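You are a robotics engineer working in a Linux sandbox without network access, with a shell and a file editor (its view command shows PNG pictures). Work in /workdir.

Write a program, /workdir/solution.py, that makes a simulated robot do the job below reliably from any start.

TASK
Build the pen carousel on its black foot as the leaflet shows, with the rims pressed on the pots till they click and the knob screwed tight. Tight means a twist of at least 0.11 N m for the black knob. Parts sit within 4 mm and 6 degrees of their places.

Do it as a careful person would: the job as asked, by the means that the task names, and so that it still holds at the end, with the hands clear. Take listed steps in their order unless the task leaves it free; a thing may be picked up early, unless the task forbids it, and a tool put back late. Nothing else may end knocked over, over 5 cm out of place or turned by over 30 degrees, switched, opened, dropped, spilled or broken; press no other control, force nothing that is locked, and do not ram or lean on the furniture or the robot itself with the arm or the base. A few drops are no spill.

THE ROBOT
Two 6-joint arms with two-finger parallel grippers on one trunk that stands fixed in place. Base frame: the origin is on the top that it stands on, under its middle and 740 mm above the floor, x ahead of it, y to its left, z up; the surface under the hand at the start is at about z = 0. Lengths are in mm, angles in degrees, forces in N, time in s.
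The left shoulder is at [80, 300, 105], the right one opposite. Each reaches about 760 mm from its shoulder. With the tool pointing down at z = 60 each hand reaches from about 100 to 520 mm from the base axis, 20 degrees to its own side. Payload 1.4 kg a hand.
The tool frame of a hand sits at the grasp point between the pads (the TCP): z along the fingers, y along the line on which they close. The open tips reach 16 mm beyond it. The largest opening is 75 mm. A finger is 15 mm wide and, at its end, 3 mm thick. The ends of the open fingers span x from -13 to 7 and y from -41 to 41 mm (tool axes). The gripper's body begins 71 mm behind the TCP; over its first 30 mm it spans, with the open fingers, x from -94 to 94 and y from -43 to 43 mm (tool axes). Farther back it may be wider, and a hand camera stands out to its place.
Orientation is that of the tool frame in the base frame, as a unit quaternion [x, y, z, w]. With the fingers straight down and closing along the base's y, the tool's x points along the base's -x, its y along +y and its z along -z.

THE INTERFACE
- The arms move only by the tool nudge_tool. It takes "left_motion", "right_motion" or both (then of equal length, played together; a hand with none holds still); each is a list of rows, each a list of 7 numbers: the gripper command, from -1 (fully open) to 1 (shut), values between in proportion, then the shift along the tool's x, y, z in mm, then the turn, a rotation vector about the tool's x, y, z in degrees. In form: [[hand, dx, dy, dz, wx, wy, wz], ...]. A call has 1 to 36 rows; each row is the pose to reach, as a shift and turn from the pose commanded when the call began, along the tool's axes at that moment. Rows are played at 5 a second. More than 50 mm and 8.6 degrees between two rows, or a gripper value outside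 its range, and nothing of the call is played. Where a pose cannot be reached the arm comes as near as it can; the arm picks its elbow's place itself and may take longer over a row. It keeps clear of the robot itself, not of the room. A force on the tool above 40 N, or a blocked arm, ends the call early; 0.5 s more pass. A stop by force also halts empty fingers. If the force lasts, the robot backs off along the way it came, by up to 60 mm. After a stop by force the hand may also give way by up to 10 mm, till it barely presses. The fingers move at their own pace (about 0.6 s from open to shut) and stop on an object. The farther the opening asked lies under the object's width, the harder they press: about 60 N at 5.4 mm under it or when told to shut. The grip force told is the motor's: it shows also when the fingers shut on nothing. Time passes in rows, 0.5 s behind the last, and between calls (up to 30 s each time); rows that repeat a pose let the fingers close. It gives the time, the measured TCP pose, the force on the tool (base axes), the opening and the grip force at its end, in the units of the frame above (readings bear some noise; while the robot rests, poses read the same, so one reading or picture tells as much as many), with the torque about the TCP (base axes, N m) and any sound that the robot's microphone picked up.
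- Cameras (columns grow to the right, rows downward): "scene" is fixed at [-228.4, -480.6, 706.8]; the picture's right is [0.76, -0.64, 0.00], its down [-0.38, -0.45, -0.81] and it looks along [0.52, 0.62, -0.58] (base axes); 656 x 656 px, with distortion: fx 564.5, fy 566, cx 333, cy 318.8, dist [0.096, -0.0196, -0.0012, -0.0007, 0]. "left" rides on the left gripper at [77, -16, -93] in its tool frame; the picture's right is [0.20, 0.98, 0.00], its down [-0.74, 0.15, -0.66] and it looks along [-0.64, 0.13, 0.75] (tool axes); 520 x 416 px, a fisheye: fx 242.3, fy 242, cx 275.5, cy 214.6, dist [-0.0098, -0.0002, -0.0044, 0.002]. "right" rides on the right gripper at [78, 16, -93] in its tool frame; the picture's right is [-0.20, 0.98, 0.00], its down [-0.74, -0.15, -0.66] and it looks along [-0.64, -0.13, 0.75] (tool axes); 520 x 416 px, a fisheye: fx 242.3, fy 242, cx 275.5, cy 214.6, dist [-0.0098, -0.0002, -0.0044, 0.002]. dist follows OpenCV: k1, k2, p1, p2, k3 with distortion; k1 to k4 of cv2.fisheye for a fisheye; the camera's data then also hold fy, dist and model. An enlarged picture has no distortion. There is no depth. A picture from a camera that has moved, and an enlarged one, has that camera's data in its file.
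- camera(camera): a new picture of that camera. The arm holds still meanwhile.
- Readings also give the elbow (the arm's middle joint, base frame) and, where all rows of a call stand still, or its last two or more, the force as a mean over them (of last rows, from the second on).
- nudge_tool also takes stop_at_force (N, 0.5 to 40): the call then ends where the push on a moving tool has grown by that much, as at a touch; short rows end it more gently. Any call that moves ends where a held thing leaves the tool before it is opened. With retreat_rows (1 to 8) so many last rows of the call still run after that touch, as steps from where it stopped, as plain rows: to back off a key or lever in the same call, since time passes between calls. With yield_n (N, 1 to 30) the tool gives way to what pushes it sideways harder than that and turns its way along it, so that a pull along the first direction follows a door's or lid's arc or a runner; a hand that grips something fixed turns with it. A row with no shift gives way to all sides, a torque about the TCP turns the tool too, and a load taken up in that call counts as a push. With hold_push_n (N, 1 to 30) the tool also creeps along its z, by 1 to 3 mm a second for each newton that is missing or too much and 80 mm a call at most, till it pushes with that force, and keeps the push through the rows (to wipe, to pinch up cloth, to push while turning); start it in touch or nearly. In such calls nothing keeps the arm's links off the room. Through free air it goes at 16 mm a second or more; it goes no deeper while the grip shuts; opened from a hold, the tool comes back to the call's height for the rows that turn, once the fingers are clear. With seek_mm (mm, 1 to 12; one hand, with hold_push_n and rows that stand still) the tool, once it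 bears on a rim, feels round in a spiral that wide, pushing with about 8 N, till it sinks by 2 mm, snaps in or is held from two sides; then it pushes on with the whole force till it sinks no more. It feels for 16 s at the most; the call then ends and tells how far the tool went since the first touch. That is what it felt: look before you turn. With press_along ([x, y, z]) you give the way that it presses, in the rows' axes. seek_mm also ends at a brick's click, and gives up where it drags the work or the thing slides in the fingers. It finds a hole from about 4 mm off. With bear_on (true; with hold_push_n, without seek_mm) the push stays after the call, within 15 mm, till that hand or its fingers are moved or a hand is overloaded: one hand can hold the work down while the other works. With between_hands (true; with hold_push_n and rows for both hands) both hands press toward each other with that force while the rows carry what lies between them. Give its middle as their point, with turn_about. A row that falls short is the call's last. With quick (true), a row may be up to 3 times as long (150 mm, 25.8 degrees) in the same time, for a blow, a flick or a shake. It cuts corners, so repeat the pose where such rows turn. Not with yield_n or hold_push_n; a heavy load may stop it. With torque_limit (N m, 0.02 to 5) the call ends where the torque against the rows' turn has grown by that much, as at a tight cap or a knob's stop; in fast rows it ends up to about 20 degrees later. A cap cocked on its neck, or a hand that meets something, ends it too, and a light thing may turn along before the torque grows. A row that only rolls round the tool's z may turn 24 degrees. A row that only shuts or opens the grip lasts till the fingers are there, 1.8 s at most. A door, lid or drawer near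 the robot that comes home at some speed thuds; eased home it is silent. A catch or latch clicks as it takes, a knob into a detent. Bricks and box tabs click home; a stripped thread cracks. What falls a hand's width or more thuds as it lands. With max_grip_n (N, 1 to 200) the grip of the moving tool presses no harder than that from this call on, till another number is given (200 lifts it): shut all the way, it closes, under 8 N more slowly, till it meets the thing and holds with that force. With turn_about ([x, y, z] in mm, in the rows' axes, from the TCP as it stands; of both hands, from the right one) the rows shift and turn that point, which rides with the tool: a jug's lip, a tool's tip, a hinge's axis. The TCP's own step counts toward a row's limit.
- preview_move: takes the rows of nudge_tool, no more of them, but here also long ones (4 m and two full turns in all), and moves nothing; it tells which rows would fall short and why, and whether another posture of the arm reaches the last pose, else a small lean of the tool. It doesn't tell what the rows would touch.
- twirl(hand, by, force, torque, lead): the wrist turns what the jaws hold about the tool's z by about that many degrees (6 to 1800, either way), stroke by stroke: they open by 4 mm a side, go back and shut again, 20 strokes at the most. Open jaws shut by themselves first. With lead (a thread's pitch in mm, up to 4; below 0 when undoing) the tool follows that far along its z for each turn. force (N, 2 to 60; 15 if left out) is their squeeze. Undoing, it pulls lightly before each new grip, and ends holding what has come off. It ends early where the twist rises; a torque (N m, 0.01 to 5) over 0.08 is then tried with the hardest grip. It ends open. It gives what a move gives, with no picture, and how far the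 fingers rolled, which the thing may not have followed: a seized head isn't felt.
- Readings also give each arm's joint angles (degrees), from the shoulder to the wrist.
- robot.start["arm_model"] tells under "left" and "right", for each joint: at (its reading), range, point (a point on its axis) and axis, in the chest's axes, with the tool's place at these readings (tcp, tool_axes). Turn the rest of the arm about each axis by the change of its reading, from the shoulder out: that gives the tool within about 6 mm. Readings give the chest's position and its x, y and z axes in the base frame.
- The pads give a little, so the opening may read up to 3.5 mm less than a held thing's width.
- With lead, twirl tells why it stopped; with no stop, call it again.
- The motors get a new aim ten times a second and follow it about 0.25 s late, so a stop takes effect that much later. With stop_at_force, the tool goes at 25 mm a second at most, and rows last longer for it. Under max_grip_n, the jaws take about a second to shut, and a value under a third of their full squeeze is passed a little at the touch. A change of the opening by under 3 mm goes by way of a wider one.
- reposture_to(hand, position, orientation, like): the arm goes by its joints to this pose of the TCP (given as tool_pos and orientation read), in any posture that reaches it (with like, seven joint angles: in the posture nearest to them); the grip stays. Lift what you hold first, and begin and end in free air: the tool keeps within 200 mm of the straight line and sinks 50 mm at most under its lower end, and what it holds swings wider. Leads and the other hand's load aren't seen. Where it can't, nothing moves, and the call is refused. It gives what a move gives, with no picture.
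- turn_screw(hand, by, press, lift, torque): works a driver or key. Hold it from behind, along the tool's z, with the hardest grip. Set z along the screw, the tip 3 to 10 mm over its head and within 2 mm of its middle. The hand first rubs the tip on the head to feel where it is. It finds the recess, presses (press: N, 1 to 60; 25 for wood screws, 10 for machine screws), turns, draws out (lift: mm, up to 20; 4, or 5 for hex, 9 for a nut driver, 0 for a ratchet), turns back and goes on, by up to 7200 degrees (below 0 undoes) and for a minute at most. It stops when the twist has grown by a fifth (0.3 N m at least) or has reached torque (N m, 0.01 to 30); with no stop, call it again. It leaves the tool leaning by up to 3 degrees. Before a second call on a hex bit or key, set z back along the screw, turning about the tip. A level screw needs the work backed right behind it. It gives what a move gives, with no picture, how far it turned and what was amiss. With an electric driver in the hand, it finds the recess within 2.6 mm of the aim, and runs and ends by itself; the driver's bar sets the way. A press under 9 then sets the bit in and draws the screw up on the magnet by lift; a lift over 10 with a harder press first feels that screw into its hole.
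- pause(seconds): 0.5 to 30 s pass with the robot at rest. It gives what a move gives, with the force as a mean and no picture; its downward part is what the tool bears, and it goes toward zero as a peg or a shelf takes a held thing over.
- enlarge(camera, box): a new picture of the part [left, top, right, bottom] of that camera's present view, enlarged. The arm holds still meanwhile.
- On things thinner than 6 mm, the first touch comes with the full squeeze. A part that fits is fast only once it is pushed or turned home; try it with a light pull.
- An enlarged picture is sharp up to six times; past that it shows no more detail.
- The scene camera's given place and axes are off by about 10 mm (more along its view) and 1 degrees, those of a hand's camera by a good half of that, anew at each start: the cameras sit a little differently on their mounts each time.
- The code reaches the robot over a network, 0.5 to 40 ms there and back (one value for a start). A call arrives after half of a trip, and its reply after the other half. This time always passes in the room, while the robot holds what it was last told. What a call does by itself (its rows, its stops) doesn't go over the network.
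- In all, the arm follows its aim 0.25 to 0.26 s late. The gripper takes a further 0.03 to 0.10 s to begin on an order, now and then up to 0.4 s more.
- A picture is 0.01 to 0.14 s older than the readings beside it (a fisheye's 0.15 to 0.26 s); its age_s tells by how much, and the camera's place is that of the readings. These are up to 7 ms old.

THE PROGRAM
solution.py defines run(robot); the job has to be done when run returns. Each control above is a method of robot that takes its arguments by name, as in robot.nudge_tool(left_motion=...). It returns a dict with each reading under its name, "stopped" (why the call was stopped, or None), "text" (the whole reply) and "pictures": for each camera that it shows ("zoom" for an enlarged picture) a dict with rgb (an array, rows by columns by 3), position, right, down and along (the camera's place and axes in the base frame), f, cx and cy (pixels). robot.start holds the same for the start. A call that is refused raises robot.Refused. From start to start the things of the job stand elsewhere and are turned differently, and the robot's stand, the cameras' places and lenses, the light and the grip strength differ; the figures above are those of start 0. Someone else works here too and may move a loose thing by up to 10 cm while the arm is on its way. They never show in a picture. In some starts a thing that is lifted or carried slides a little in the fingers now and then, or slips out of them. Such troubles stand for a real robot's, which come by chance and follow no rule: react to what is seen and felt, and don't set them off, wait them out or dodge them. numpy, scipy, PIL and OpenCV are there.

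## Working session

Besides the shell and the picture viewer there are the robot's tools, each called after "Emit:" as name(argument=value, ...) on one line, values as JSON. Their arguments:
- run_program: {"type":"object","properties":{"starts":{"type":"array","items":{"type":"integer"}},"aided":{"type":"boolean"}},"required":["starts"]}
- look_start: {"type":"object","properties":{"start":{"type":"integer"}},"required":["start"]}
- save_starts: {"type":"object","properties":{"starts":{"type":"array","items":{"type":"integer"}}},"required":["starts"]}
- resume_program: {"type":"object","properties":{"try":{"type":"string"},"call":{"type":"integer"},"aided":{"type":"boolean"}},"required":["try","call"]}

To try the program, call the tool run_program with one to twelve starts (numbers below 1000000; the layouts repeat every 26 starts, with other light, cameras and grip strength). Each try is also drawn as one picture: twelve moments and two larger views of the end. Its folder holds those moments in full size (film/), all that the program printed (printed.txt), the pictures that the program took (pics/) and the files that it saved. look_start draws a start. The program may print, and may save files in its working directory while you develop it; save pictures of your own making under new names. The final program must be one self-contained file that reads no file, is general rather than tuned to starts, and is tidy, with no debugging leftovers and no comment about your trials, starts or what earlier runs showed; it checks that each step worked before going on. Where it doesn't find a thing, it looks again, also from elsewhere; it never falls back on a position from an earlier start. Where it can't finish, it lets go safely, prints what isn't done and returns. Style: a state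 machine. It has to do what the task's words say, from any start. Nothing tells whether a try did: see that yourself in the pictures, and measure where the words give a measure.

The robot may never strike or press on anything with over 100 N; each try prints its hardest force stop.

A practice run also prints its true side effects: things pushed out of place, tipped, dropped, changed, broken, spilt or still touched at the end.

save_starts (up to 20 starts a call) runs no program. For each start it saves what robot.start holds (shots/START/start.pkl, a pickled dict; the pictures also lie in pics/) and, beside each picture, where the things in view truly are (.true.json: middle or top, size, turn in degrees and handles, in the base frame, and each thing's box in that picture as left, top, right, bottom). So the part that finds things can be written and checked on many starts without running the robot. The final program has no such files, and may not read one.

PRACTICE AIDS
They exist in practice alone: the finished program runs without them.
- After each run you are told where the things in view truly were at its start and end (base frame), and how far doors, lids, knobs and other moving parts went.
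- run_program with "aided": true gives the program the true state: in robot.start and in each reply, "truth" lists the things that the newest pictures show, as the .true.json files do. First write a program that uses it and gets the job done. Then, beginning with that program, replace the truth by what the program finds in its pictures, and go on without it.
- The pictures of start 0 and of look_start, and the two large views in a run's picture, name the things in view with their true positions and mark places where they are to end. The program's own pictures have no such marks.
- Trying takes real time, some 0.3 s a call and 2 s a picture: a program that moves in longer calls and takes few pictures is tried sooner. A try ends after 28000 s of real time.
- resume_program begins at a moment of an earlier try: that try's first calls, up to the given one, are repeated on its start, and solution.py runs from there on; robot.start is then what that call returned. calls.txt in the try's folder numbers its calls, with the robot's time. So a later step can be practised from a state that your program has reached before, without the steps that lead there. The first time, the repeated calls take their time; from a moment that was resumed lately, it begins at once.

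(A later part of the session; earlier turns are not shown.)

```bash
            xx, yy, xy = (gx * gx).sum(2), (gy * gy).sum(2), (gx * gy).sum(2)
            strongest = cv2.dilate(xx + yy, np.ones((3, 3), np.uint8))
            directions = np.dstack([xx - yy, 2 * xy]) / (strongest + 40)[..., None]
            self.cache["edges", level] = cv2.GaussianBlur(directions, (0, 0), 0.8)
        return self.cache["edges", level]

    def colour_map(self, colour, level=0):
        """How well each pixel agrees with a colour, from 0 to 1."""
        if (colour, level) not in self.cache:
            red, green, blue = cv2.split(self._shrunk(level))
            light = (red + green + blue) / 3
            warm, yellow = (red - green) / (light + 6), (green - blue) / (light + 6)
            tint = np.hypot(red - green, green - blue) / (light + 25)
            factors = {
                "blue": lambda: ramp(yellow, -0.15, -0.3) * ramp(warm, -0.05, -0.15),
                "red": lambda: ramp(warm - yellow, 0.3, 0.6) * ramp(warm, 0.3, 0.5),
                "brass": lambda: ramp(yellow, 0.4, 0.55) * ramp(warm, 0.1, 0.2),
                "wood": lambda: ramp(warm, 0.14, 0.22) * ramp(yellow, 0.12, 0.2) * ramp(yellow, 0.7, 0.55),
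                "beige": lambda: ramp(yellow, 0.05, 0.11) * ramp(yellow, 0.5, 0.38) * ramp(warm, 0.28, 0.19),
                "black": lambda: ramp(light, 75, 50) * ramp(tint, 0.3, 0.18),
                "silver": lambda: ramp(light, 15, 35) * ramp(tint, 0.35, 0.15),
            }
            self.cache[colour, level] = factors[colour]()
        return self.cache[colour, level]

    def _trace(self, pose, outline):
        """The outline's pixels and its normals there."""
        pixels = self.lens.project(transform(pose, outline.points))
        along = unit(self.lens.project(transform(pose, outline.points + 0.05 * outline.tangents)) - pixels)
        return pixels, along[:, ::-1] * [-1, 1]

    def _flow(self, pose, points):
        """How each point's pixel moves with the twist of the pose: points by 2 by 6."""
        local = transform(pose, points)
        pixels = self.lens.project(local)
        shift = np.stack([(self.lens.project(local + 0.05 * axis) - pixels) / 0.05 for axis in pose[:3, :3].T], 2)
        return np.concatenate([shift, np.cross(points[:, None], shift) * RAD], 2)

    def guesses(self, pose, spread, outline, skin=None, colour=None, count=2):
        """Searches three sigmas round a pose. Gives the best twists with their scores, and the step in pixels."""
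        outline = outline.only(np.unique(np.linspace(0, len(outline.points) - 1, 110).astype(int)))
        pixels, normals = self._trace(pose, outline)
        root = np.linalg.cholesky(spread + 1e-8 * np.eye(6))
        _, sizes, modes = np.linalg.svd(self._flow(pose, outline.points).reshape(-1, 6) @ root, full_matrices=False)
        reach = 3.2 * sizes / math.sqrt(len(pixels))
        step = max(1.4, float(np.sqrt(np.linalg.eigvalsh(np.cov(pixels.T))[0])) / 14)
        while np.prod(2 * np.round(reach / step) + 1) > 5000:
            step *= 1.1
        axes = [np.arange(-round(r / step), round(r / step) + 1) for r in reach]
        nodes = np.stack(np.meshgrid(*axes), -1).reshape(-1, 6)
        sigmas = nodes * step * 3.2 / np.maximum(reach, 1e-9)
        near = norm(np.maximum(abs(nodes) - 0.5, 0) * step / np.maximum(reach, 1e-9), axis=1) < 1.15
        nodes, twists = nodes[near], sigmas[near] @ modes @ root.T
        turns = pose[:3, :3] @ Rotation.from_rotvec(twists[:, 3:], degrees=True).as_matrix()
        places = transform(pose, twists[:, :3])[:, None]
        level = max(0, round(math.log2(step / 1.4)))

        def gather(image, points):
            return sample(image, self.lens.project(points @ turns.transpose(0, 2, 1) + places) / 2 ** level)

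        doubled = np.stack([normals[:, 0] ** 2 - normals[:, 1] ** 2, 2 * normals[:, 0] * normals[:, 1]], 1)
        scores = (gather(self.edge_map(level), outline.points) * doubled).sum(2).mean(1)
        if colour:
            scores *= gather(self.colour_map(colour, level), skin[::len(skin) // 40 + 1]).mean(1)
        found = []
        while len(found) < count and scores.max() > 0.08:
            best = scores.argmax()
            found.append((twists[best], float(scores[best])))
            scores[norm(nodes - nodes[best], axis=1) < 2.9] = 0
        return found, step

    def _edges(self, pixels, normals, reach):
        """The distance along each normal to the likeliest edge, and whether there is one."""
        offsets = np.arange(-math.ceil(reach) - 1, math.ceil(reach) + 2)
        where = pixels[:, None] + offsets[:, None] * normals[:, None]
        if "gradient" not in self.cache:
            self.cache["gradient"] = [np.ascontiguousarray(half) for half in np.split(self.gradient, 2, axis=2)]
        gx, gy = (sample(half, where) for half in self.cache["gradient"])
        nx, ny = normals.T[:, :, None, None]
        across, along = norm(gx * nx + gy * ny, axis=2), norm(gx * ny - gy * nx, axis=2)[:, 1:-1]
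        before, here, after = across[:, :-2], across[:, 1:-1], across[:, 2:]
        peak = (here >= before) & (here > after) & (here > self.faint) & (here > 1.6 * along)
        exact = offsets[1:-1] + np.where(peak, 0.5 * (before - after) / np.minimum(before - 2 * here + after, -1e-6), 0)
        merit = peak * np.sqrt(here) * np.exp(-(exact / reach) ** 2)
        best = np.arange(len(pixels)), merit.argmax(1)
        return exact[best], peak[best]

    def fit(self, pose, spread, outline_at, twist, reach):
        """Pulls an outline onto the picture's edges, starting from a twist.

        Each curve may be a little wider or higher than its model, so that it alone cannot fix the distance.
        """
        prior = np.linalg.inv(spread + 1e-6 * np.eye(6))
        outline = outline_at(pose @ twist_pose(twist))
        if len(outline.points) < 14:
            return None
        pixel = float(np.median(norm(transform(pose, outline.points), axis=1))) / self.lens.focal[0]
        noise = 0.45 + 0.07 / pixel
        curves, member = np.unique(outline.curve, return_inverse=True)
        member = np.eye(len(curves))[member]
        slack = np.r_[[0.08 + 0.2 * pixel] * len(curves), [0.15 + 0.1 * pixel] * len(curves), 0.3, 0.3]
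        for width in np.geomspace(max(reach, 3 * noise), 3 * noise, 4):
            now = pose @ twist_pose(twist)
            pixels, normals = self._trace(now, outline)
            gap, found = self._edges(pixels, normals, width)
            slope = (self._flow(now, outline.points) * normals[..., None]).sum(1)
            wider = (slope[:, :3] * outline.outward).sum(1)
            slope = np.hstack([slope[:, :3] @ twist_pose(twist)[:3, :3].T, slope[:, 3:],
                               member * wider[:, None], member * slope[:, 2:3], normals])
            goal, miss = gap + slope[:, :6] @ twist, gap
            for scale in (1.0, 0.7, 0.5, 0.5):
                weight = found / (1 + (miss / (scale * width)) ** 2) ** 2 / (width / 3) ** 2
                matrix, vector = slope.T @ (slope * weight[:, None]), slope.T @ (weight * goal)
                matrix[6:, 6:] += np.diag(slack ** -2.0)
                others = np.linalg.solve(matrix[6:, 6:], np.c_[matrix[6:, :6], vector[6:]])
                information = matrix[:6, :6] - matrix[:6, 6:] @ others[:, :6]
                pull = vector[:6] - matrix[:6, 6:] @ others[:, 6]
                twist = np.linalg.solve(information + prior, pull)
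                extra = others[:, 6] - others[:, :6] @ twist
                miss = goal - slope @ np.r_[twist, extra]
        support = float(np.mean(found & (abs(miss) < 1.7 * noise)))
        errors = {int(c): (extra[i], extra[len(curves) + i], member[:, i].sum(), member[:, i] @ (found & (abs(miss) < 1.7 * noise)), pixel) for i, c in enumerate(curves)}
        strain = float(((extra / slack) ** 2).sum())
        return Match(twist, information, pull, support * float(ramp(strain, 200, 25)), float(twist @ prior @ twist), errors)


E
cat > 50_world.py <<'E'
# ---------------------------------------------------------------------------------------------
# What is where
# ---------------------------------------------------------------------------------------------

class Thing:
    """A part. Its pose is kept relative to what carries it: a hand, another part or (None) the table."""

    def __init__(self, kind, belief):
        self.kind, self.belief, self.slot = kind, belief, belief.slot()
        self.carrier = self.offset = None
        self.built_in = False

    @property
    def known(self):
        return self.offset is not None

    def put(self, offset, sigma, carrier=None):
        self.offset, self.carrier = offset, carrier
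        self.belief.reset(self.slot, sigma)

    def forget(self):
        self.carrier = self.offset = None
        self.built_in = False

    def loosen(self, sigma):
        self.belief.loosen(self.slot, sigma)

    def frame(self):
        own = Frame(self.offset) @ self.belief.frame(self.slot)
        return self.carrier.frame() @ own if self.carrier else own

    @property
    def pose(self):
        own = self.offset @ twist_pose(self.belief.mean[self.slot])
        return self.carrier.pose @ own if self.carrier else own

    @property
    def position(self):
        return self.pose[:3, 3]

    def corners(self):
        span = (-self.kind.radius, self.kind.radius)
        return transform(self.pose, box_corners(span, span, (0, self.kind.height)) * [0.8, 0.8, 1])


class Camera:
    """A camera, fixed in the room or riding on an arm."""

    def __init__(self, robot, name, belief, arm=None):
        picture = robot.start["pictures"].get(name) or robot.camera(camera=name)["pictures"][name]
        self.robot, self.name, self.belief, self.arm = robot, name, belief, arm
        self.lens, self.cast = Lens(picture), colour_cast(picture)
        self.mount = inverse(arm.read_pose()) @ picture_pose(picture) if arm else picture_pose(picture)
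        self.slot = belief.slot([5, 5, 5, 0.4, 0.4, 0.4] if arm else [8, 8, 14, 0.7, 0.7, 0.7])

    def on_mount(self):
        return Frame(self.mount) @ self.belief.frame(self.slot)

    def frame(self):
        return self.arm.frame() @ self.on_mount() if self.arm else self.on_mount()

    def wide(self):
        return View(self.robot.camera(camera=self.name)["pictures"][self.name], self)

    def enlarged(self, middle, size):
        size = int(np.clip(size, self.lens.size.max() / 6, self.lens.size.min()))
        left, top = (int(v) for v in np.clip(middle - size / 2, 0, self.lens.size - size))
        reply = self.robot.enlarge(camera=self.name, box=[left, top, left + size, top + size])
        return View(reply["pictures"]["zoom"], self)

    def close_up(self, points, margin=8):
        """An enlarged picture that shows these points."""
        pixels = np.clip(self.lens.project(transform(inverse(self.frame().pose), points)), 0, self.lens.size)
        return self.enlarged((pixels.min(0) + pixels.max(0)) / 2, np.ptp(pixels, axis=0).max() + 2 * margin)


class World:
    """The arms, cameras and parts, and how pictures correct what is believed of them."""

    GOOD_FIT = 0.5

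    def __init__(self, robot):
        self.belief = Belief()
        self.arms = []
        self.arms += [Arm(robot, name, self) for name in ("left", "right")]
        self.scene = Camera(robot, "scene", self.belief)
        kinds = [FOOT, RING, TURNTABLE, POT, POT, POT, RIM, RIM, RIM, SLEEVE, DISH, COLLAR, KNOB]
        self.things = [Thing(kind, self.belief) for kind in kinds]
        self.foot, self.turntable = self.all(FOOT)[0], self.all(TURNTABLE)[0]

    def all(self, kind):
        return [thing for thing in self.things if thing.kind is kind]

    def known(self):
        return [thing for thing in self.things if thing.known]

    def screen(self, camera, but=None):
        """A function that tells which points the arms and the known parts hide from a camera."""
        eye = camera.frame().pose[:3, 3]
        parts = [(thing.kind, inverse(thing.pose), transform(thing.pose, UP * thing.kind.height / 2))
                 for thing in self.known() if thing is not but]
        hands = [(inverse(arm.pose), arm.opening, 0.7 if arm is camera.arm else 2.0) for arm in self.arms]
        balls = np.vstack([arm.shadow_balls(with_camera=arm is not camera.arm) for arm in self.arms] + [MAST_BALLS])

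        def passes_within(points, centres, radii):
            ray = points - eye
            share = np.clip((centres - eye) @ ray.T / (ray ** 2).sum(1), 0, 1)
            return norm(eye + share[..., None] * ray - centres[:, None], axis=2) < radii[:, None]

        def hidden(points):
            result = passes_within(points, balls[:, :3], balls[:, 3]).any(0)
            for back, opening, margin in hands:
                result |= gripper_hides(transform(back, points), transform(back, eye), opening, margin)
            for kind, back, middle in parts:
                if passes_within(points, middle[None], np.hypot([kind.radius], kind.height / 2)).any():
                    result |= kind.hides(transform(back, points), transform(back, eye))
            return result

        return hidden

    def match(self, view, kind, pose, spread, hidden, least=0.3, guesses=2, promise=0.1):
        """Looks for a part near a pose, given in the camera's axes.

        Gives the share of its outline that would show there, and the best fit or None.
        """
        camera = view.camera.frame().pose
        pixel = norm(transform(pose, UP * kind.height / 2)) / view.lens.focal[0]

        def showing(at, points):
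            chosen = view.lens.shows(transform(at, points))
            if chosen.any():
                chosen[chosen] = ~hidden(transform(camera @ at, points[chosen]))
            return chosen

        def whole_outline(at):
            return kind.outline(inverse(at)[:3, 3], max(2.5 * pixel, kind.radius / 16))

        def outline_at(at):
            outline = whole_outline(at)
            return outline.only(showing(at, outline.points))

        def skin_at(at):
            skin = kind.skin[~kind.hides(kind.skin, inverse(at)[:3, 3])]
            return skin[showing(at, skin)]

        if kind.radius < 4 * pixel or not view.lens.shows(transform(pose, [0 * UP, kind.height * UP]), -200).any():
            return 0.0, None
        outline = whole_outline(pose)
        chosen = showing(pose, outline.points)
        seen = float(chosen.mean())
        if seen < least or chosen.sum() < 14:
            return 0.0, None
        skin = skin_at(pose)
        starts, step = view.guesses(pose, spread, outline.only(chosen), skin, kind.colour if len(skin) > 5 else None, guesses)
        best = None
        for twist, score in starts:
            if score < max(promise, 0.7 * starts[0][1]):
                break
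            match = view.fit(pose, spread, outline_at, twist, 1.6 * step)
            if match:
                at = pose @ twist_pose(match.twist)
                skin = view.lens.project(transform(at, skin_at(at)))
                match.colour = float(sample(view.colour_map(kind.colour), skin[None]).mean()) if len(skin) > 5 else 1.0
                match.seen = seen
                if best is None or match.quality > best.quality + 0.03:
                    best = match
        return seen, best

    def track(self, view, thing, least=0.3):
        """Measures a known part in a picture: True if it is there, False if not, None if it doesn't show."""
        frame = view.camera.frame().inverse() @ thing.frame()
        spread = 1.5 * self.belief.spread(frame) + np.diag([0.3, 0.3, 0.3, 0.2, 0.2, 0.0]) ** 2
        seen, match = self.match(view, thing.kind, frame.pose, spread, self.screen(view.camera, thing), least)
        found = match is not None and match.quality > self.GOOD_FIT and match.surprise < 25
        trace("track", self, view, thing, frame, seen, match, found)
        if found:
            self.belief.update(frame, match.information, match.pull)
            return True
        return False if seen > 0.55 else None

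    def track_all(self, view):
        """Measures every known part, those first that cannot be mistaken for another."""
        order = [TURNTABLE, DISH, RING, FOOT, COLLAR, POT, RIM, KNOB, SLEEVE]
        things = sorted(self.known(), key=lambda thing: order.index(thing.kind))
        return {thing: self.track(view, thing) for thing in things}

    def find_fingers(self, arm):
        """Measures where the camera sits on the hand by the outline of the open fingers."""
        outline = finger_outline(arm.opening)
        view = arm.camera.close_up(transform(arm.pose, outline.points), margin=20)
        frame = arm.camera.on_mount().inverse()
        spread = self.belief.spread(frame) + 0.01 * np.eye(6)

        def outline_at(at):
            return outline.only(view.lens.shows(transform(at, outline.points)))

        starts, step = view.guesses(frame.pose, spread, outline, count=6)
        matches = [view.fit(frame.pose, spread, outline_at, twist, 1.6 * step) for twist, _ in starts]
        match = max(filter(None, matches), key=lambda m: m.support, default=None)
        trace("fingers", arm, match)
        if match is None or match.support < 0.65:
            return False
        self.belief.update(frame, match.information, match.pull)
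        return True

    def candidates(self, view, kind, spots, but=None):
        """Where in a picture an upright part of this kind may stand, near these spots: (quality, pose) pairs."""
        camera = view.camera.frame().pose
        back, hidden = inverse(camera), self.screen(view.camera, but)
        middles = transform(back, spots + UP * kind.solids[0].top / 2)
        pixels = view.lens.project(middles)
        reach = (SPOT_STEP * 0.7 + kind.radius) * view.lens.focal[0] / norm(middles, axis=1)
        telltale = view.colour_map("black" if kind is SLEEVE else kind.colour)
        least = 25 if kind is SLEEVE else 0.45 * kind.radius ** 2
        sigma = SPOT_STEP / 4.6
        spread = np.diag([sigma, sigma, 0.5, 0.5, 0.5, 20 if kind is TURNTABLE else 0]) ** 2
        found = []
        for index in np.flatnonzero(view.lens.shows(middles, -20)):
            (left, top), (right, bottom) = np.maximum([pixels[index] - reach[index], pixels[index] + reach[index]], 0).astype(int)
            if telltale[top:bottom, left:right].sum() * (norm(middles[index]) / view.lens.focal[0]) ** 2 < least:
                continue
            pose = make_pose(spots[index])
            _, match = self.match(view, kind, back @ pose, spread, lambda points: np.zeros(len(points), bool), promise=0.2)
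            if match and match.quality > 0.3:
                pose = pose @ twist_pose(match.twist * [1, 1, 0, 0, 0, 1])
                ray = unit(transform(inverse(pose), camera[:3, 3])) * norm(middles[index]) * 0.02
                near = np.diag([1.5, 1.5, 0.5, 1, 1, 3 if kind is TURNTABLE else 0]) ** 2
                near[:3, :3] += np.outer(ray, ray)
                seen, match = self.match(view, kind, back @ pose, near, hidden, least=0.4, guesses=1)
                if match and match.quality > 0.4:
                    found.append((match.quality * (0.75 + 0.25 * seen), pose))
        return found


SPOT_STEP = 50.0
MAST_BALLS = np.array([(0, 0, z, 24) for z in range(60, 900, 25)] + [(0, 0, 25, 50)], float)


E
cat > 60_arm.py <<'E'
# ---------------------------------------------------------------------------------------------
# Moving an arm
# ---------------------------------------------------------------------------------------------

class Arm:
    """An arm: where its hand truly is, and how to bring it to a true pose in spite of friction."""

    WOBBLE = np.array([0.1, 0.12, 0.12, 0.2, 0.2, 0.2])
    LINK_MASSES = np.array([1.3, 0.9, 0.8, 0.7])
    BEARS = np.array([[0, 0, 0, 0], [1, 1, 1, 1], [0, 1, 1, 1], [0, 0, 1, 1], [0, 0, 0, 1], [0, 0, 0, 1]])

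    def __init__(self, robot, name, world):
        self.robot, self.name, self.world = robot, name, world
        self.side = 1 if name == "left" else -1
        self.base = arm_base(self.side)
        belief = self.belief = world.belief
        self.base_slot = belief.slot([3, 3, 3, 0.8, 0.8, 0.3])
        self.offset_slot = belief.slot([1.2, 1.5, 1.5, 2.2, 2.2, 2.2])
        self.sag_slot = belief.slot([0, 0.15, 0.25, 1.2, 1.2, 0])
        self.play_slot = belief.slot(0.1, [-0.22, -0.03, -0.03, -0.08, -0.2, -0.2])
        self.scale_slot = belief.slot(0.6)
        self.wobble_slot = belief.slot(self.WOBBLE)
        self.joint_slots = slice(self.offset_slot.start, self.wobble_slot.stop)
        self.joints = None
        self.read(robot.start)
        self.command = self.joints.copy()
        self.lead = np.array([[-0.6, -1.1, -1.3, -0.8, -0.8, -0.7], [0.6, 0.6, 0.9, 0.8, 0.8, 0.7]])
        self.asked_opening = self.opening
        self.in_step = False
        self.camera = Camera(robot, name, belief, self)

    def read(self, reply):
        joints = np.delete(np.array(reply[self.name + "_joint angles"], float), 2)
        miss = reply[self.name + "_tool_pos"] - self.base - arm_chain(joints, self.side)[0][:3, 3]
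        slope = arm_jacobian(joints, self.side)[:3]
        joints += slope.T @ np.linalg.solve(slope @ slope.T + 8 * np.eye(3), miss)
        if self.joints is not None and norm(joints - self.joints) > 0.3:
            self.belief.reset(self.wobble_slot, self.WOBBLE, keep=0.98 * math.exp(-norm(joints - self.joints) / 80))
        self.joints = joints
        self.opening = float(reply[self.name + "_grip_width"])
        self.force = np.array(reply[self.name + "_contact_force"], float)
        self.torque = np.array(reply[self.name + "_ft_torque"], float)

    def read_pose(self):
        return shifted(arm_chain(self.joints, self.side)[0], self.base)

    def _error_terms(self, joints, strain):
        """What each joint's error grows with: nothing, its load, the motor's pull, its angle, and chance."""
        tool, points, axes = arm_chain(joints, self.side)
        weights = np.array([(points[1] + points[2]) / 2, (points[2] + points[3]) / 2, points[4],
                            transform(tool, [-39, 0, -86])])
        masses = self.BEARS * self.LINK_MASSES
        lever = masses @ weights - masses.sum(1)[:, None] * points
        load = 0.0098 * (lever[:, 0] * axes[:, 1] - lever[:, 1] * axes[:, 0])
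        return np.array([np.ones(6), load - [0, 5, 4, 0.6, 0, 0], np.tanh(strain / 0.4),
                         (joints - [20, 10, 100, 40, 90, 0]) * RAD, np.ones(6)])

    def _error(self, joints, strain):
        return (self._error_terms(joints, strain) * self.belief.mean[self.joint_slots].reshape(-1, 6)).sum(0)

    def _stand(self):
        return shifted(twist_pose(self.belief.mean[self.base_slot]), self.base)

    def true_joints(self):
        return self.joints + self._error(self.joints, self.command - self.joints)

    @property
    def pose(self):
        return self._stand() @ arm_chain(self.true_joints(), self.side)[0]

    def frame(self):
        joints = self.true_joints()
        hand = Frame(arm_chain(joints, self.side)[0])
        slope = np.kron(np.eye(2), hand.pose[:3, :3].T) @ arm_jacobian(joints, self.side)
        terms = self._error_terms(self.joints, self.command - self.joints)
        hand.slope[:, self.joint_slots] = np.hstack([slope * term for term in terms])
        return Frame(make_pose(self.base)) @ self.belief.frame(self.base_slot) @ hand

    def solve(self, pose, margin=2.0, strain=0.0):
        """The joint readings at which the hand truly has this pose, or None if there are none."""
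        true = arm_joints(inverse(self._stand()) @ pose, self.side)
        if true is None:
            return None
        joints = true - self._error(true - self.belief.mean[self.offset_slot], strain + np.zeros(6))
        return joints if (joints > JOINT_LOW + margin).all() and (joints < JOINT_HIGH - margin).all() else None

    def balls(self, pose, opening):
        """Balls that cover the hand and then the links, with the hand at this pose."""
        stand = self._stand()
        _, points, axes = arm_chain(arm_joints(inverse(stand) @ pose, self.side), self.side)
        hand, links = hand_balls(opening, self.side), link_balls(points, axes, self.side)
        hand[:, :3], links[:, :3] = transform(pose, hand[:, :3]), transform(stand, links[:, :3])
        return np.vstack([hand, links])

    def shadow_balls(self, with_camera):
        """The balls that can hide something from a camera, the fingers and palm left out."""
        balls = self.balls(self.pose, self.opening)
        palm_end = 2 * len(FINGER_BALLS) + len(PALM_BALLS)
        socle = [(*self.base[:2], 40, 50)]
        return np.vstack([balls[palm_end - 5:palm_end], balls[palm_end + (0 if with_camera else 10):], socle])

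    def _take(self, reply):
        for arm in self.world.arms:
            arm.read(reply)
        trace("reply", self, reply)
        return reply

    def _synchronise(self):
        """Gives the arm an absolute command, so that the relative ones that follow are known exactly."""
        joints = np.clip(self.joints, JOINT_LOW + 1, JOINT_HIGH - 1)
        pose = shifted(arm_chain(joints, self.side)[0], self.base)
        try:
            self._take(self.robot.reposture_to(hand=self.name, position=pose[:3, 3].tolist(),
                                               orientation=Rotation.from_matrix(pose[:3, :3]).as_quat().tolist(),
                                               like=np.insert(joints, 2, 0).tolist()))
        except self.robot.Refused:
            return
        self.command, self.in_step = joints, True

    def _rows(self, commands):
        back = inverse(arm_chain(self.command, self.side)[0])
        grip = float(np.clip(1 - 2 * self.asked_opening / FULL_OPENING, -1, 1))
        return [[grip, *pose_twist(back @ arm_chain(joints, self.side)[0]).tolist()] for joints in commands]

    def send(self, commands, **options):
        """Plays joint commands, one for each row. Gives the last reply with the text of all."""
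        steps, text = [], ""
        for start, end in zip([self.command, *commands], commands):
            twist = pose_twist(inverse(arm_chain(start, self.side)[0]) @ arm_chain(end, self.side)[0])
            steps += list(np.linspace(start, end, int(max(norm(twist[:3]) / 46, norm(twist[3:]) / 8.2)) + 2)[1:])
        for first in range(0, len(steps), 36):
            batch = steps[first:first + 36]
            reply = self.robot.nudge_tool(**{self.name + "_motion": self._rows(batch)}, **options)
            self.command = batch[-1]
            text += self._take(reply)["text"]
            if reply["stopped"] or "out of reach" in reply["text"]:
                self.command, self.in_step = self.joints.copy(), False
                break
        return {**reply, "text": text}

    def follow(self, path, rest=1, **options):
        """Moves through joint readings, leading each joint by the angle that overcomes its friction."""
        commands, command, last = [], self.command, self.joints
        direction = np.zeros(6)
        for joints in path:
            moves = abs(joints - last) > np.where((joints - last) * direction > 0, 0, 0.07)
            direction = np.where(moves, np.sign(joints - last), direction)
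            last = np.where(moves, joints, last)
            command = np.where(moves, joints + np.where(direction > 0, self.lead[1], self.lead[0]), command)
            commands.append(np.clip(command, JOINT_LOW - 4 * (np.arange(6) == 2) + 0.2, JOINT_HIGH - 0.2))
        before = self.joints
        reply = self.send(commands + [commands[-1]] * rest, **options)
        if not reply["stopped"]:
            reply["directions"] = direction
            reply["moved"] = (self.joints - before) * direction > 0.08
        return reply

    def _learn_friction(self, reply):
        """After a move through free air, a joint that moved trails its command by just its friction."""
        for joint in np.flatnonzero(reply.get("directions", [])):
            sign = reply["directions"][joint]
            trail = self.command[joint] - self.joints[joint]
            self.lead[int(sign > 0), joint] = np.clip(trail + (0 if reply["moved"][joint] else 0.05 * sign), -4, 4)

    def glide(self, poses, speed, learn=True, **options):
        """Moves the hand along true poses at `speed` mm a row, easing in and out."""
        way = np.array([self.joints] + [self.solve(pose, 0.5) for pose in poses])
        hands = [arm_chain(joints, self.side)[0] for joints in way]
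        twists = np.array([pose_twist(inverse(a) @ b) for a, b in zip(hands, hands[1:])])
        lengths = np.max([norm(twists[:, :3], axis=1), 5 * norm(twists[:, 3:], axis=1),
                          3.5 * abs(np.diff(way, axis=0)).max(1)], 0)
        steps = np.diff(way, axis=0)
        strain = self.command - self.joints
        for index, step in enumerate(steps):
            strain = np.where(abs(step) > 0.07, np.sign(step) * 0.7, strain)
            way[index + 1] -= self.belief.mean[self.play_slot] * np.tanh(strain / 0.4)
        marks = np.r_[0, np.cumsum(lengths + 1e-6)]
        count = math.ceil(marks[-1] / speed) + 2
        pace = np.minimum(np.minimum(np.arange(1, count + 1) / 2, (np.arange(count, 0, -1) - 0.6) / 2.8), 1)
        stops = np.cumsum(pace) / pace.sum() * marks[-1]
        reply = self.follow(np.stack([np.interp(stops, marks, column) for column in way.T], 1), **options)
        if learn:
            self._learn_friction(reply)
        return reply

    def settle(self, pose, point=PAD, within=0.5, tries=5):
        """Corrects the hand until a point of it (tool axes) is where this pose puts it. Gives the miss."""
        for attempt in range(tries + 1):
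            now = self.pose
            miss = transform(pose, point) - transform(now, point)
            turn = now[:3, :3] @ pose_twist(inverse(now) @ pose)[3:]
            if attempt == tries or (norm(miss * [1, 1, 0.6]) < within and norm(turn) < 0.4 + within):
                trace("settle", attempt, miss, turn)
                return norm(miss)
            self._learn_friction(self.follow([self.joints + self._small_step(now, point, miss, turn)], rest=2))

    def _small_step(self, now, point, miss, turn):
        """Joint steps for a small correction, leaving out those too fine for a joint to follow."""
        slope = arm_jacobian(self.joints, self.side)
        slope[:3] += np.cross(slope[3:].T, now[:3, :3] @ point).T * RAD
        weight = np.array([1, 1, 0.7, 1.2, 1.2, 0.5])
        slope, goal = slope * weight[:, None], np.r_[miss, turn] * weight
        used = np.ones(6, bool)
        while True:
            step = np.linalg.solve((slope * used).T @ (slope * used) + 0.02 * np.eye(6), (slope * used).T @ goal)
            finest = np.argmin(np.where(used, abs(step), np.inf))
            if abs(step[finest]) > 0.08 or used.sum() == 1:
                break
            used[finest] = False
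        slack = self.belief.mean[self.play_slot] * (0.94 * np.sign(step) - np.tanh((self.command - self.joints) / 0.4))
        return np.where(used, np.sign(step) * np.maximum(abs(step) - np.sign(step) * slack, 0.075), 0)

    def set_opening(self, opening):
        self.asked_opening = min(opening, FULL_OPENING)
        return self.send([self.command] * 3)

    def shut(self, squeeze):
        self.asked_opening = 0.0
        return self.send([self.command] * 5, max_grip_n=squeeze)


E
cat > ../dev/trace.py <<'E'
import pickle,time,os,sys
np.set_printoptions(precision=2,suppress=True,linewidth=220)
TR=dict(n=0,recs=[],truth={},quiet=False,t=0)
def trace(what,*a):
    if what=='track':
        w,view,thing,frame,seen,m,found=a
        if seen>0:
            print(f"      [{getattr(view,'n',0)}] {view.camera.name}{'' if view.lens.dist is not None else '+'} {thing.kind.name} seen {seen:.2f}",'none' if m is None else f"sup {m.support:.2f} col {m.colour:.2f} sur {m.surprise:.1f} tw {np.round(m.twist,1)}",'' if found else 'MISS')
            try:
                hid=w.screen(view.camera,thing);cp=view.camera.frame().pose;out=[]
                for P in([frame.pose]+([frame.pose@twist_pose(m.twist)] if m else [])):
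                    o=thing.kind.outline(inverse(P)[:3,3],max(4*norm(P[:3,3])/view.lens.focal[0],.5));o=o.only(~hid(transform(cp@P,o.points))&view.lens.shows(transform(P,o.points)));out.append(view.lens.project(transform(P,o.points)).astype(np.float32))
                TR['recs'].append(dict(n=getattr(view,'n',0),cam=view.camera.name,kind=thing.kind.name,px=out,found=found,pose=P,prior=frame.pose,spread=w.belief.spread(frame),campose=cp,cast=view.camera.cast,outline=(o.points.astype(np.float32),o.tangents.astype(np.float32),o.outward.astype(np.float32),o.curve),held=isinstance(thing.carrier,Arm),sup=m and m.support))
            except Exception as e:print('trace err',e)
    elif what=='fingers':print('   fingers',a[0].name,a[1] and (round(a[1].support,2),a[1].twist))
    elif what=='reply':
        arm,r=a;TR['t']=r.get('t',0)
        ex=[l for l in r['text'].split('\n') if not l.startswith(('left_','right_','chest','t:')) and 'joints allow' not in l]
        if ex or r['stopped']:print('   !! call',TR['n'],r['stopped'],ex)
    elif what=='settle':print('     settle',a[0],a[1],a[2])
    else:print(f"  #{TR['n']} t={TR['t']:.0f}",what,*a)
class Spy:
    def __init__(s,r):
        s.r=r;s.start=r.start;s.Refused=r.Refused;s.log=[('start',{},s.slim(r.start))];s.note(r.start)
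    def slim(s,r):return {**r,'pictures':{k:{a:b for a,b in v.items() if a!='rgb'} for k,v in r.get('pictures',{}).items()}}
    def note(s,r):
        if r.get('truth') and r.get('pictures'):TR['truth']=r['truth']
    def __getattr__(s,k):
        f=getattr(s.r,k)
        def g(**kw):
            TR['n']+=1
            try:r=f(**kw)
            except s.Refused as e:print('   !! refused',k,e);s.log.append((k,kw,str(e)));raise
            s.log.append((k,kw,s.slim(r)));s.note(r);return r
        return g
_vi=View.__init__
def _vi2(self,*a):_vi(self,*a);self.n=TR['n']
View.__init__=_vi2
TNAME={'blue bearing ring':'blue ring','wooden turntable':'turntable','long silver sleeve':'sleeve','red clip dish':'dish','brass collar':'collar','small pen pot':'pot','black knob':'knob','black pot rim':'rim','carousel foot':'foot'}
def vs_truth(w,things=None):
    for t in things or w.known():
        c=transform(t.pose,UP*t.kind.height/2);T=[x for x in TR['truth'] if TNAME.get(x['name'])==t.kind.name]
        if T:
            x=min(T,key=lambda x:norm(x['centre']-c));print('      truth',t.kind.name,x['centre'],'tilt',x['tilt'],'yaw',x['yaw'],x['foot_top_z'],'est-true',np.round(c-x['centre'],1),'lean',round(lean(t.pose),1),{k:v for k,v in x.items() if k not in('name','centre','size','yaw','tilt','foot_top_z','box')} or '')
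if 'run' in globals():
    _run=run
    def run(robot):
        spy=Spy(robot);t0=time.time()
        try:_run(spy)
        except Exception:
            import traceback;traceback.print_exc(file=sys.stdout)
        finally:
            pickle.dump(dict(log=spy.log,recs=TR['recs']),open('log.pkl','wb'));print('real',round(time.time()-t0),'cpu',round(time.process_time()))
E
cat > ../dev/lib.py <<'E'
import glob,sys,json
sys.path.insert(0,'/workdir/dev')
for _f in sorted(glob.glob('/workdir/src/*.py'))+['/workdir/dev/trace.py']:exec(compile(open(_f).read(),_f,'exec'))
from mont import mont
class Fake:
    class Refused(Exception):pass
    def __init__(s,st):s.start=pickle.load(open(f'/workdir/shots/{st}/start.pkl','rb'))
def truth_of(st):
    T={}
    for c in('scene','left','right'):
        for t in json.load(open(f'/workdir/shots/{st}/pics/000_{c}.true.json'))['things']:T[(t['name'],tuple(t['centre']))]=t
    T=list(T.values())
    if not any(t['name']=='carousel foot' for t in T):T.append(dict(name='carousel foot',centre=[300,120,84],yaw=-90))
    return T
E
cat > /tmp/a.py <<'E'
import sys;sys.path.insert(0,'/workdir/dev')
from lib import *
spots=np.array([(x,y,0) for x in np.arange(25,800,50.) for y in np.arange(-375,600,50.)])
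for st in(0,2,3,4,7,10):
    rb=Fake(st);w=World(rb);v=View(rb.start['pictures']['scene'],w.scene);T=truth_of(st);t0=time.time();print('start',st,w.scene.cast,v.faint)
    for k in(TURNTABLE,FOOT,POT,RING,DISH,COLLAR,RIM,KNOB,SLEEVE):
        C=sorted(w.candidates(v,k,spots),key=lambda c:-c[0]);U=[]
        for q,p in C:
            if all(norm(p[:2,3]-u[1][:2,3])>20 for u in U):U.append((q,p))
        tt=[t['centre'][:2] for t in T if TNAME.get(t['name'])==k.name]
        print('  ',k.name,' '.join(f"{q:.2f}"+('*' if min(norm(p[:2,3]-t) for t in tt)<45 else str(p[:2,3].round().astype(int))) for q,p in U[:5]),end=' |')
    print(round(time.time()-t0,1))
E
python3 /tmp/a.py
```

```text
start 0 [1.02 1.02 0.96] 2.9183037996292116
   turntable  |   foot 0.88* |   pot 0.80* 0.79* 0.67* |   blue ring 0.89* |   dish 0.73* |   collar  |   rim 0.82* 0.72* 0.67* |   knob 0.79* |   sleeve  |10.7
start 2 [1.03 1.01 0.96] 1.9801221609115602
   turntable 0.76* |   foot 0.91* |   pot 0.90* 0.85* 0.82* |   blue ring  |   dish 0.86* |   collar 0.50* |   rim 0.80* 0.79* 0.78* |   knob 0.73* 0.43[744 504] |   sleeve 0.79* 0.44[811  80] 0.43[665 258] |12.9
start 3 [0.99 1.01 1.  ] 4.1113955020904545
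   turntable  |   foot 0.89* |   pot 0.89* 0.85* 0.69* |   blue ring 0.74* 0.43[ 262 -148] |   dish 0.82* |   collar  |   rim 0.87* 0.86* 0.81* |   knob 0.79* |   sleeve 0.69[729  65] 0.63* 0.60[721  96] 0.52[795 340] 0.45[651 151] |10.2
start 4 [1.   1.02 0.98] 2.636954474449158
   turntable 0.72* |   foot  |   pot 0.90* 0.70* |   blue ring 0.95* 0.55[178   0] |   dish 0.68* |   collar  |   rim 0.74* 0.73* |   knob 0.72* 0.46[ 29 566] |   sleeve  |8.0
start 7 [1.02 1.02 0.96] 2.7562265872955325
   turntable  |   foot 0.82* |   pot 0.88* 0.87* 0.78* |   blue ring 0.47[ 295 -266] |   dish 0.78* |   collar 0.46* |   rim 0.83* 0.82* 0.80* |   knob 0.64* |   sleeve 0.64* 0.60[746 -12] 0.51[743  16] 0.47[800 261] |10.2
start 10 [1.01 1.01 0.98] 2.1359862923622135
   turntable 0.72* |   foot  |   pot 0.93* |   blue ring 0.88* 0.51[160  11] |   dish  |   collar  |   rim 0.89* 0.86* 0.49* |   knob 0.65* |   sleeve 0.70[702 -58] 0.66* 0.56[186 146] 0.56[149 108] 0.50[698  47] |7.6
```

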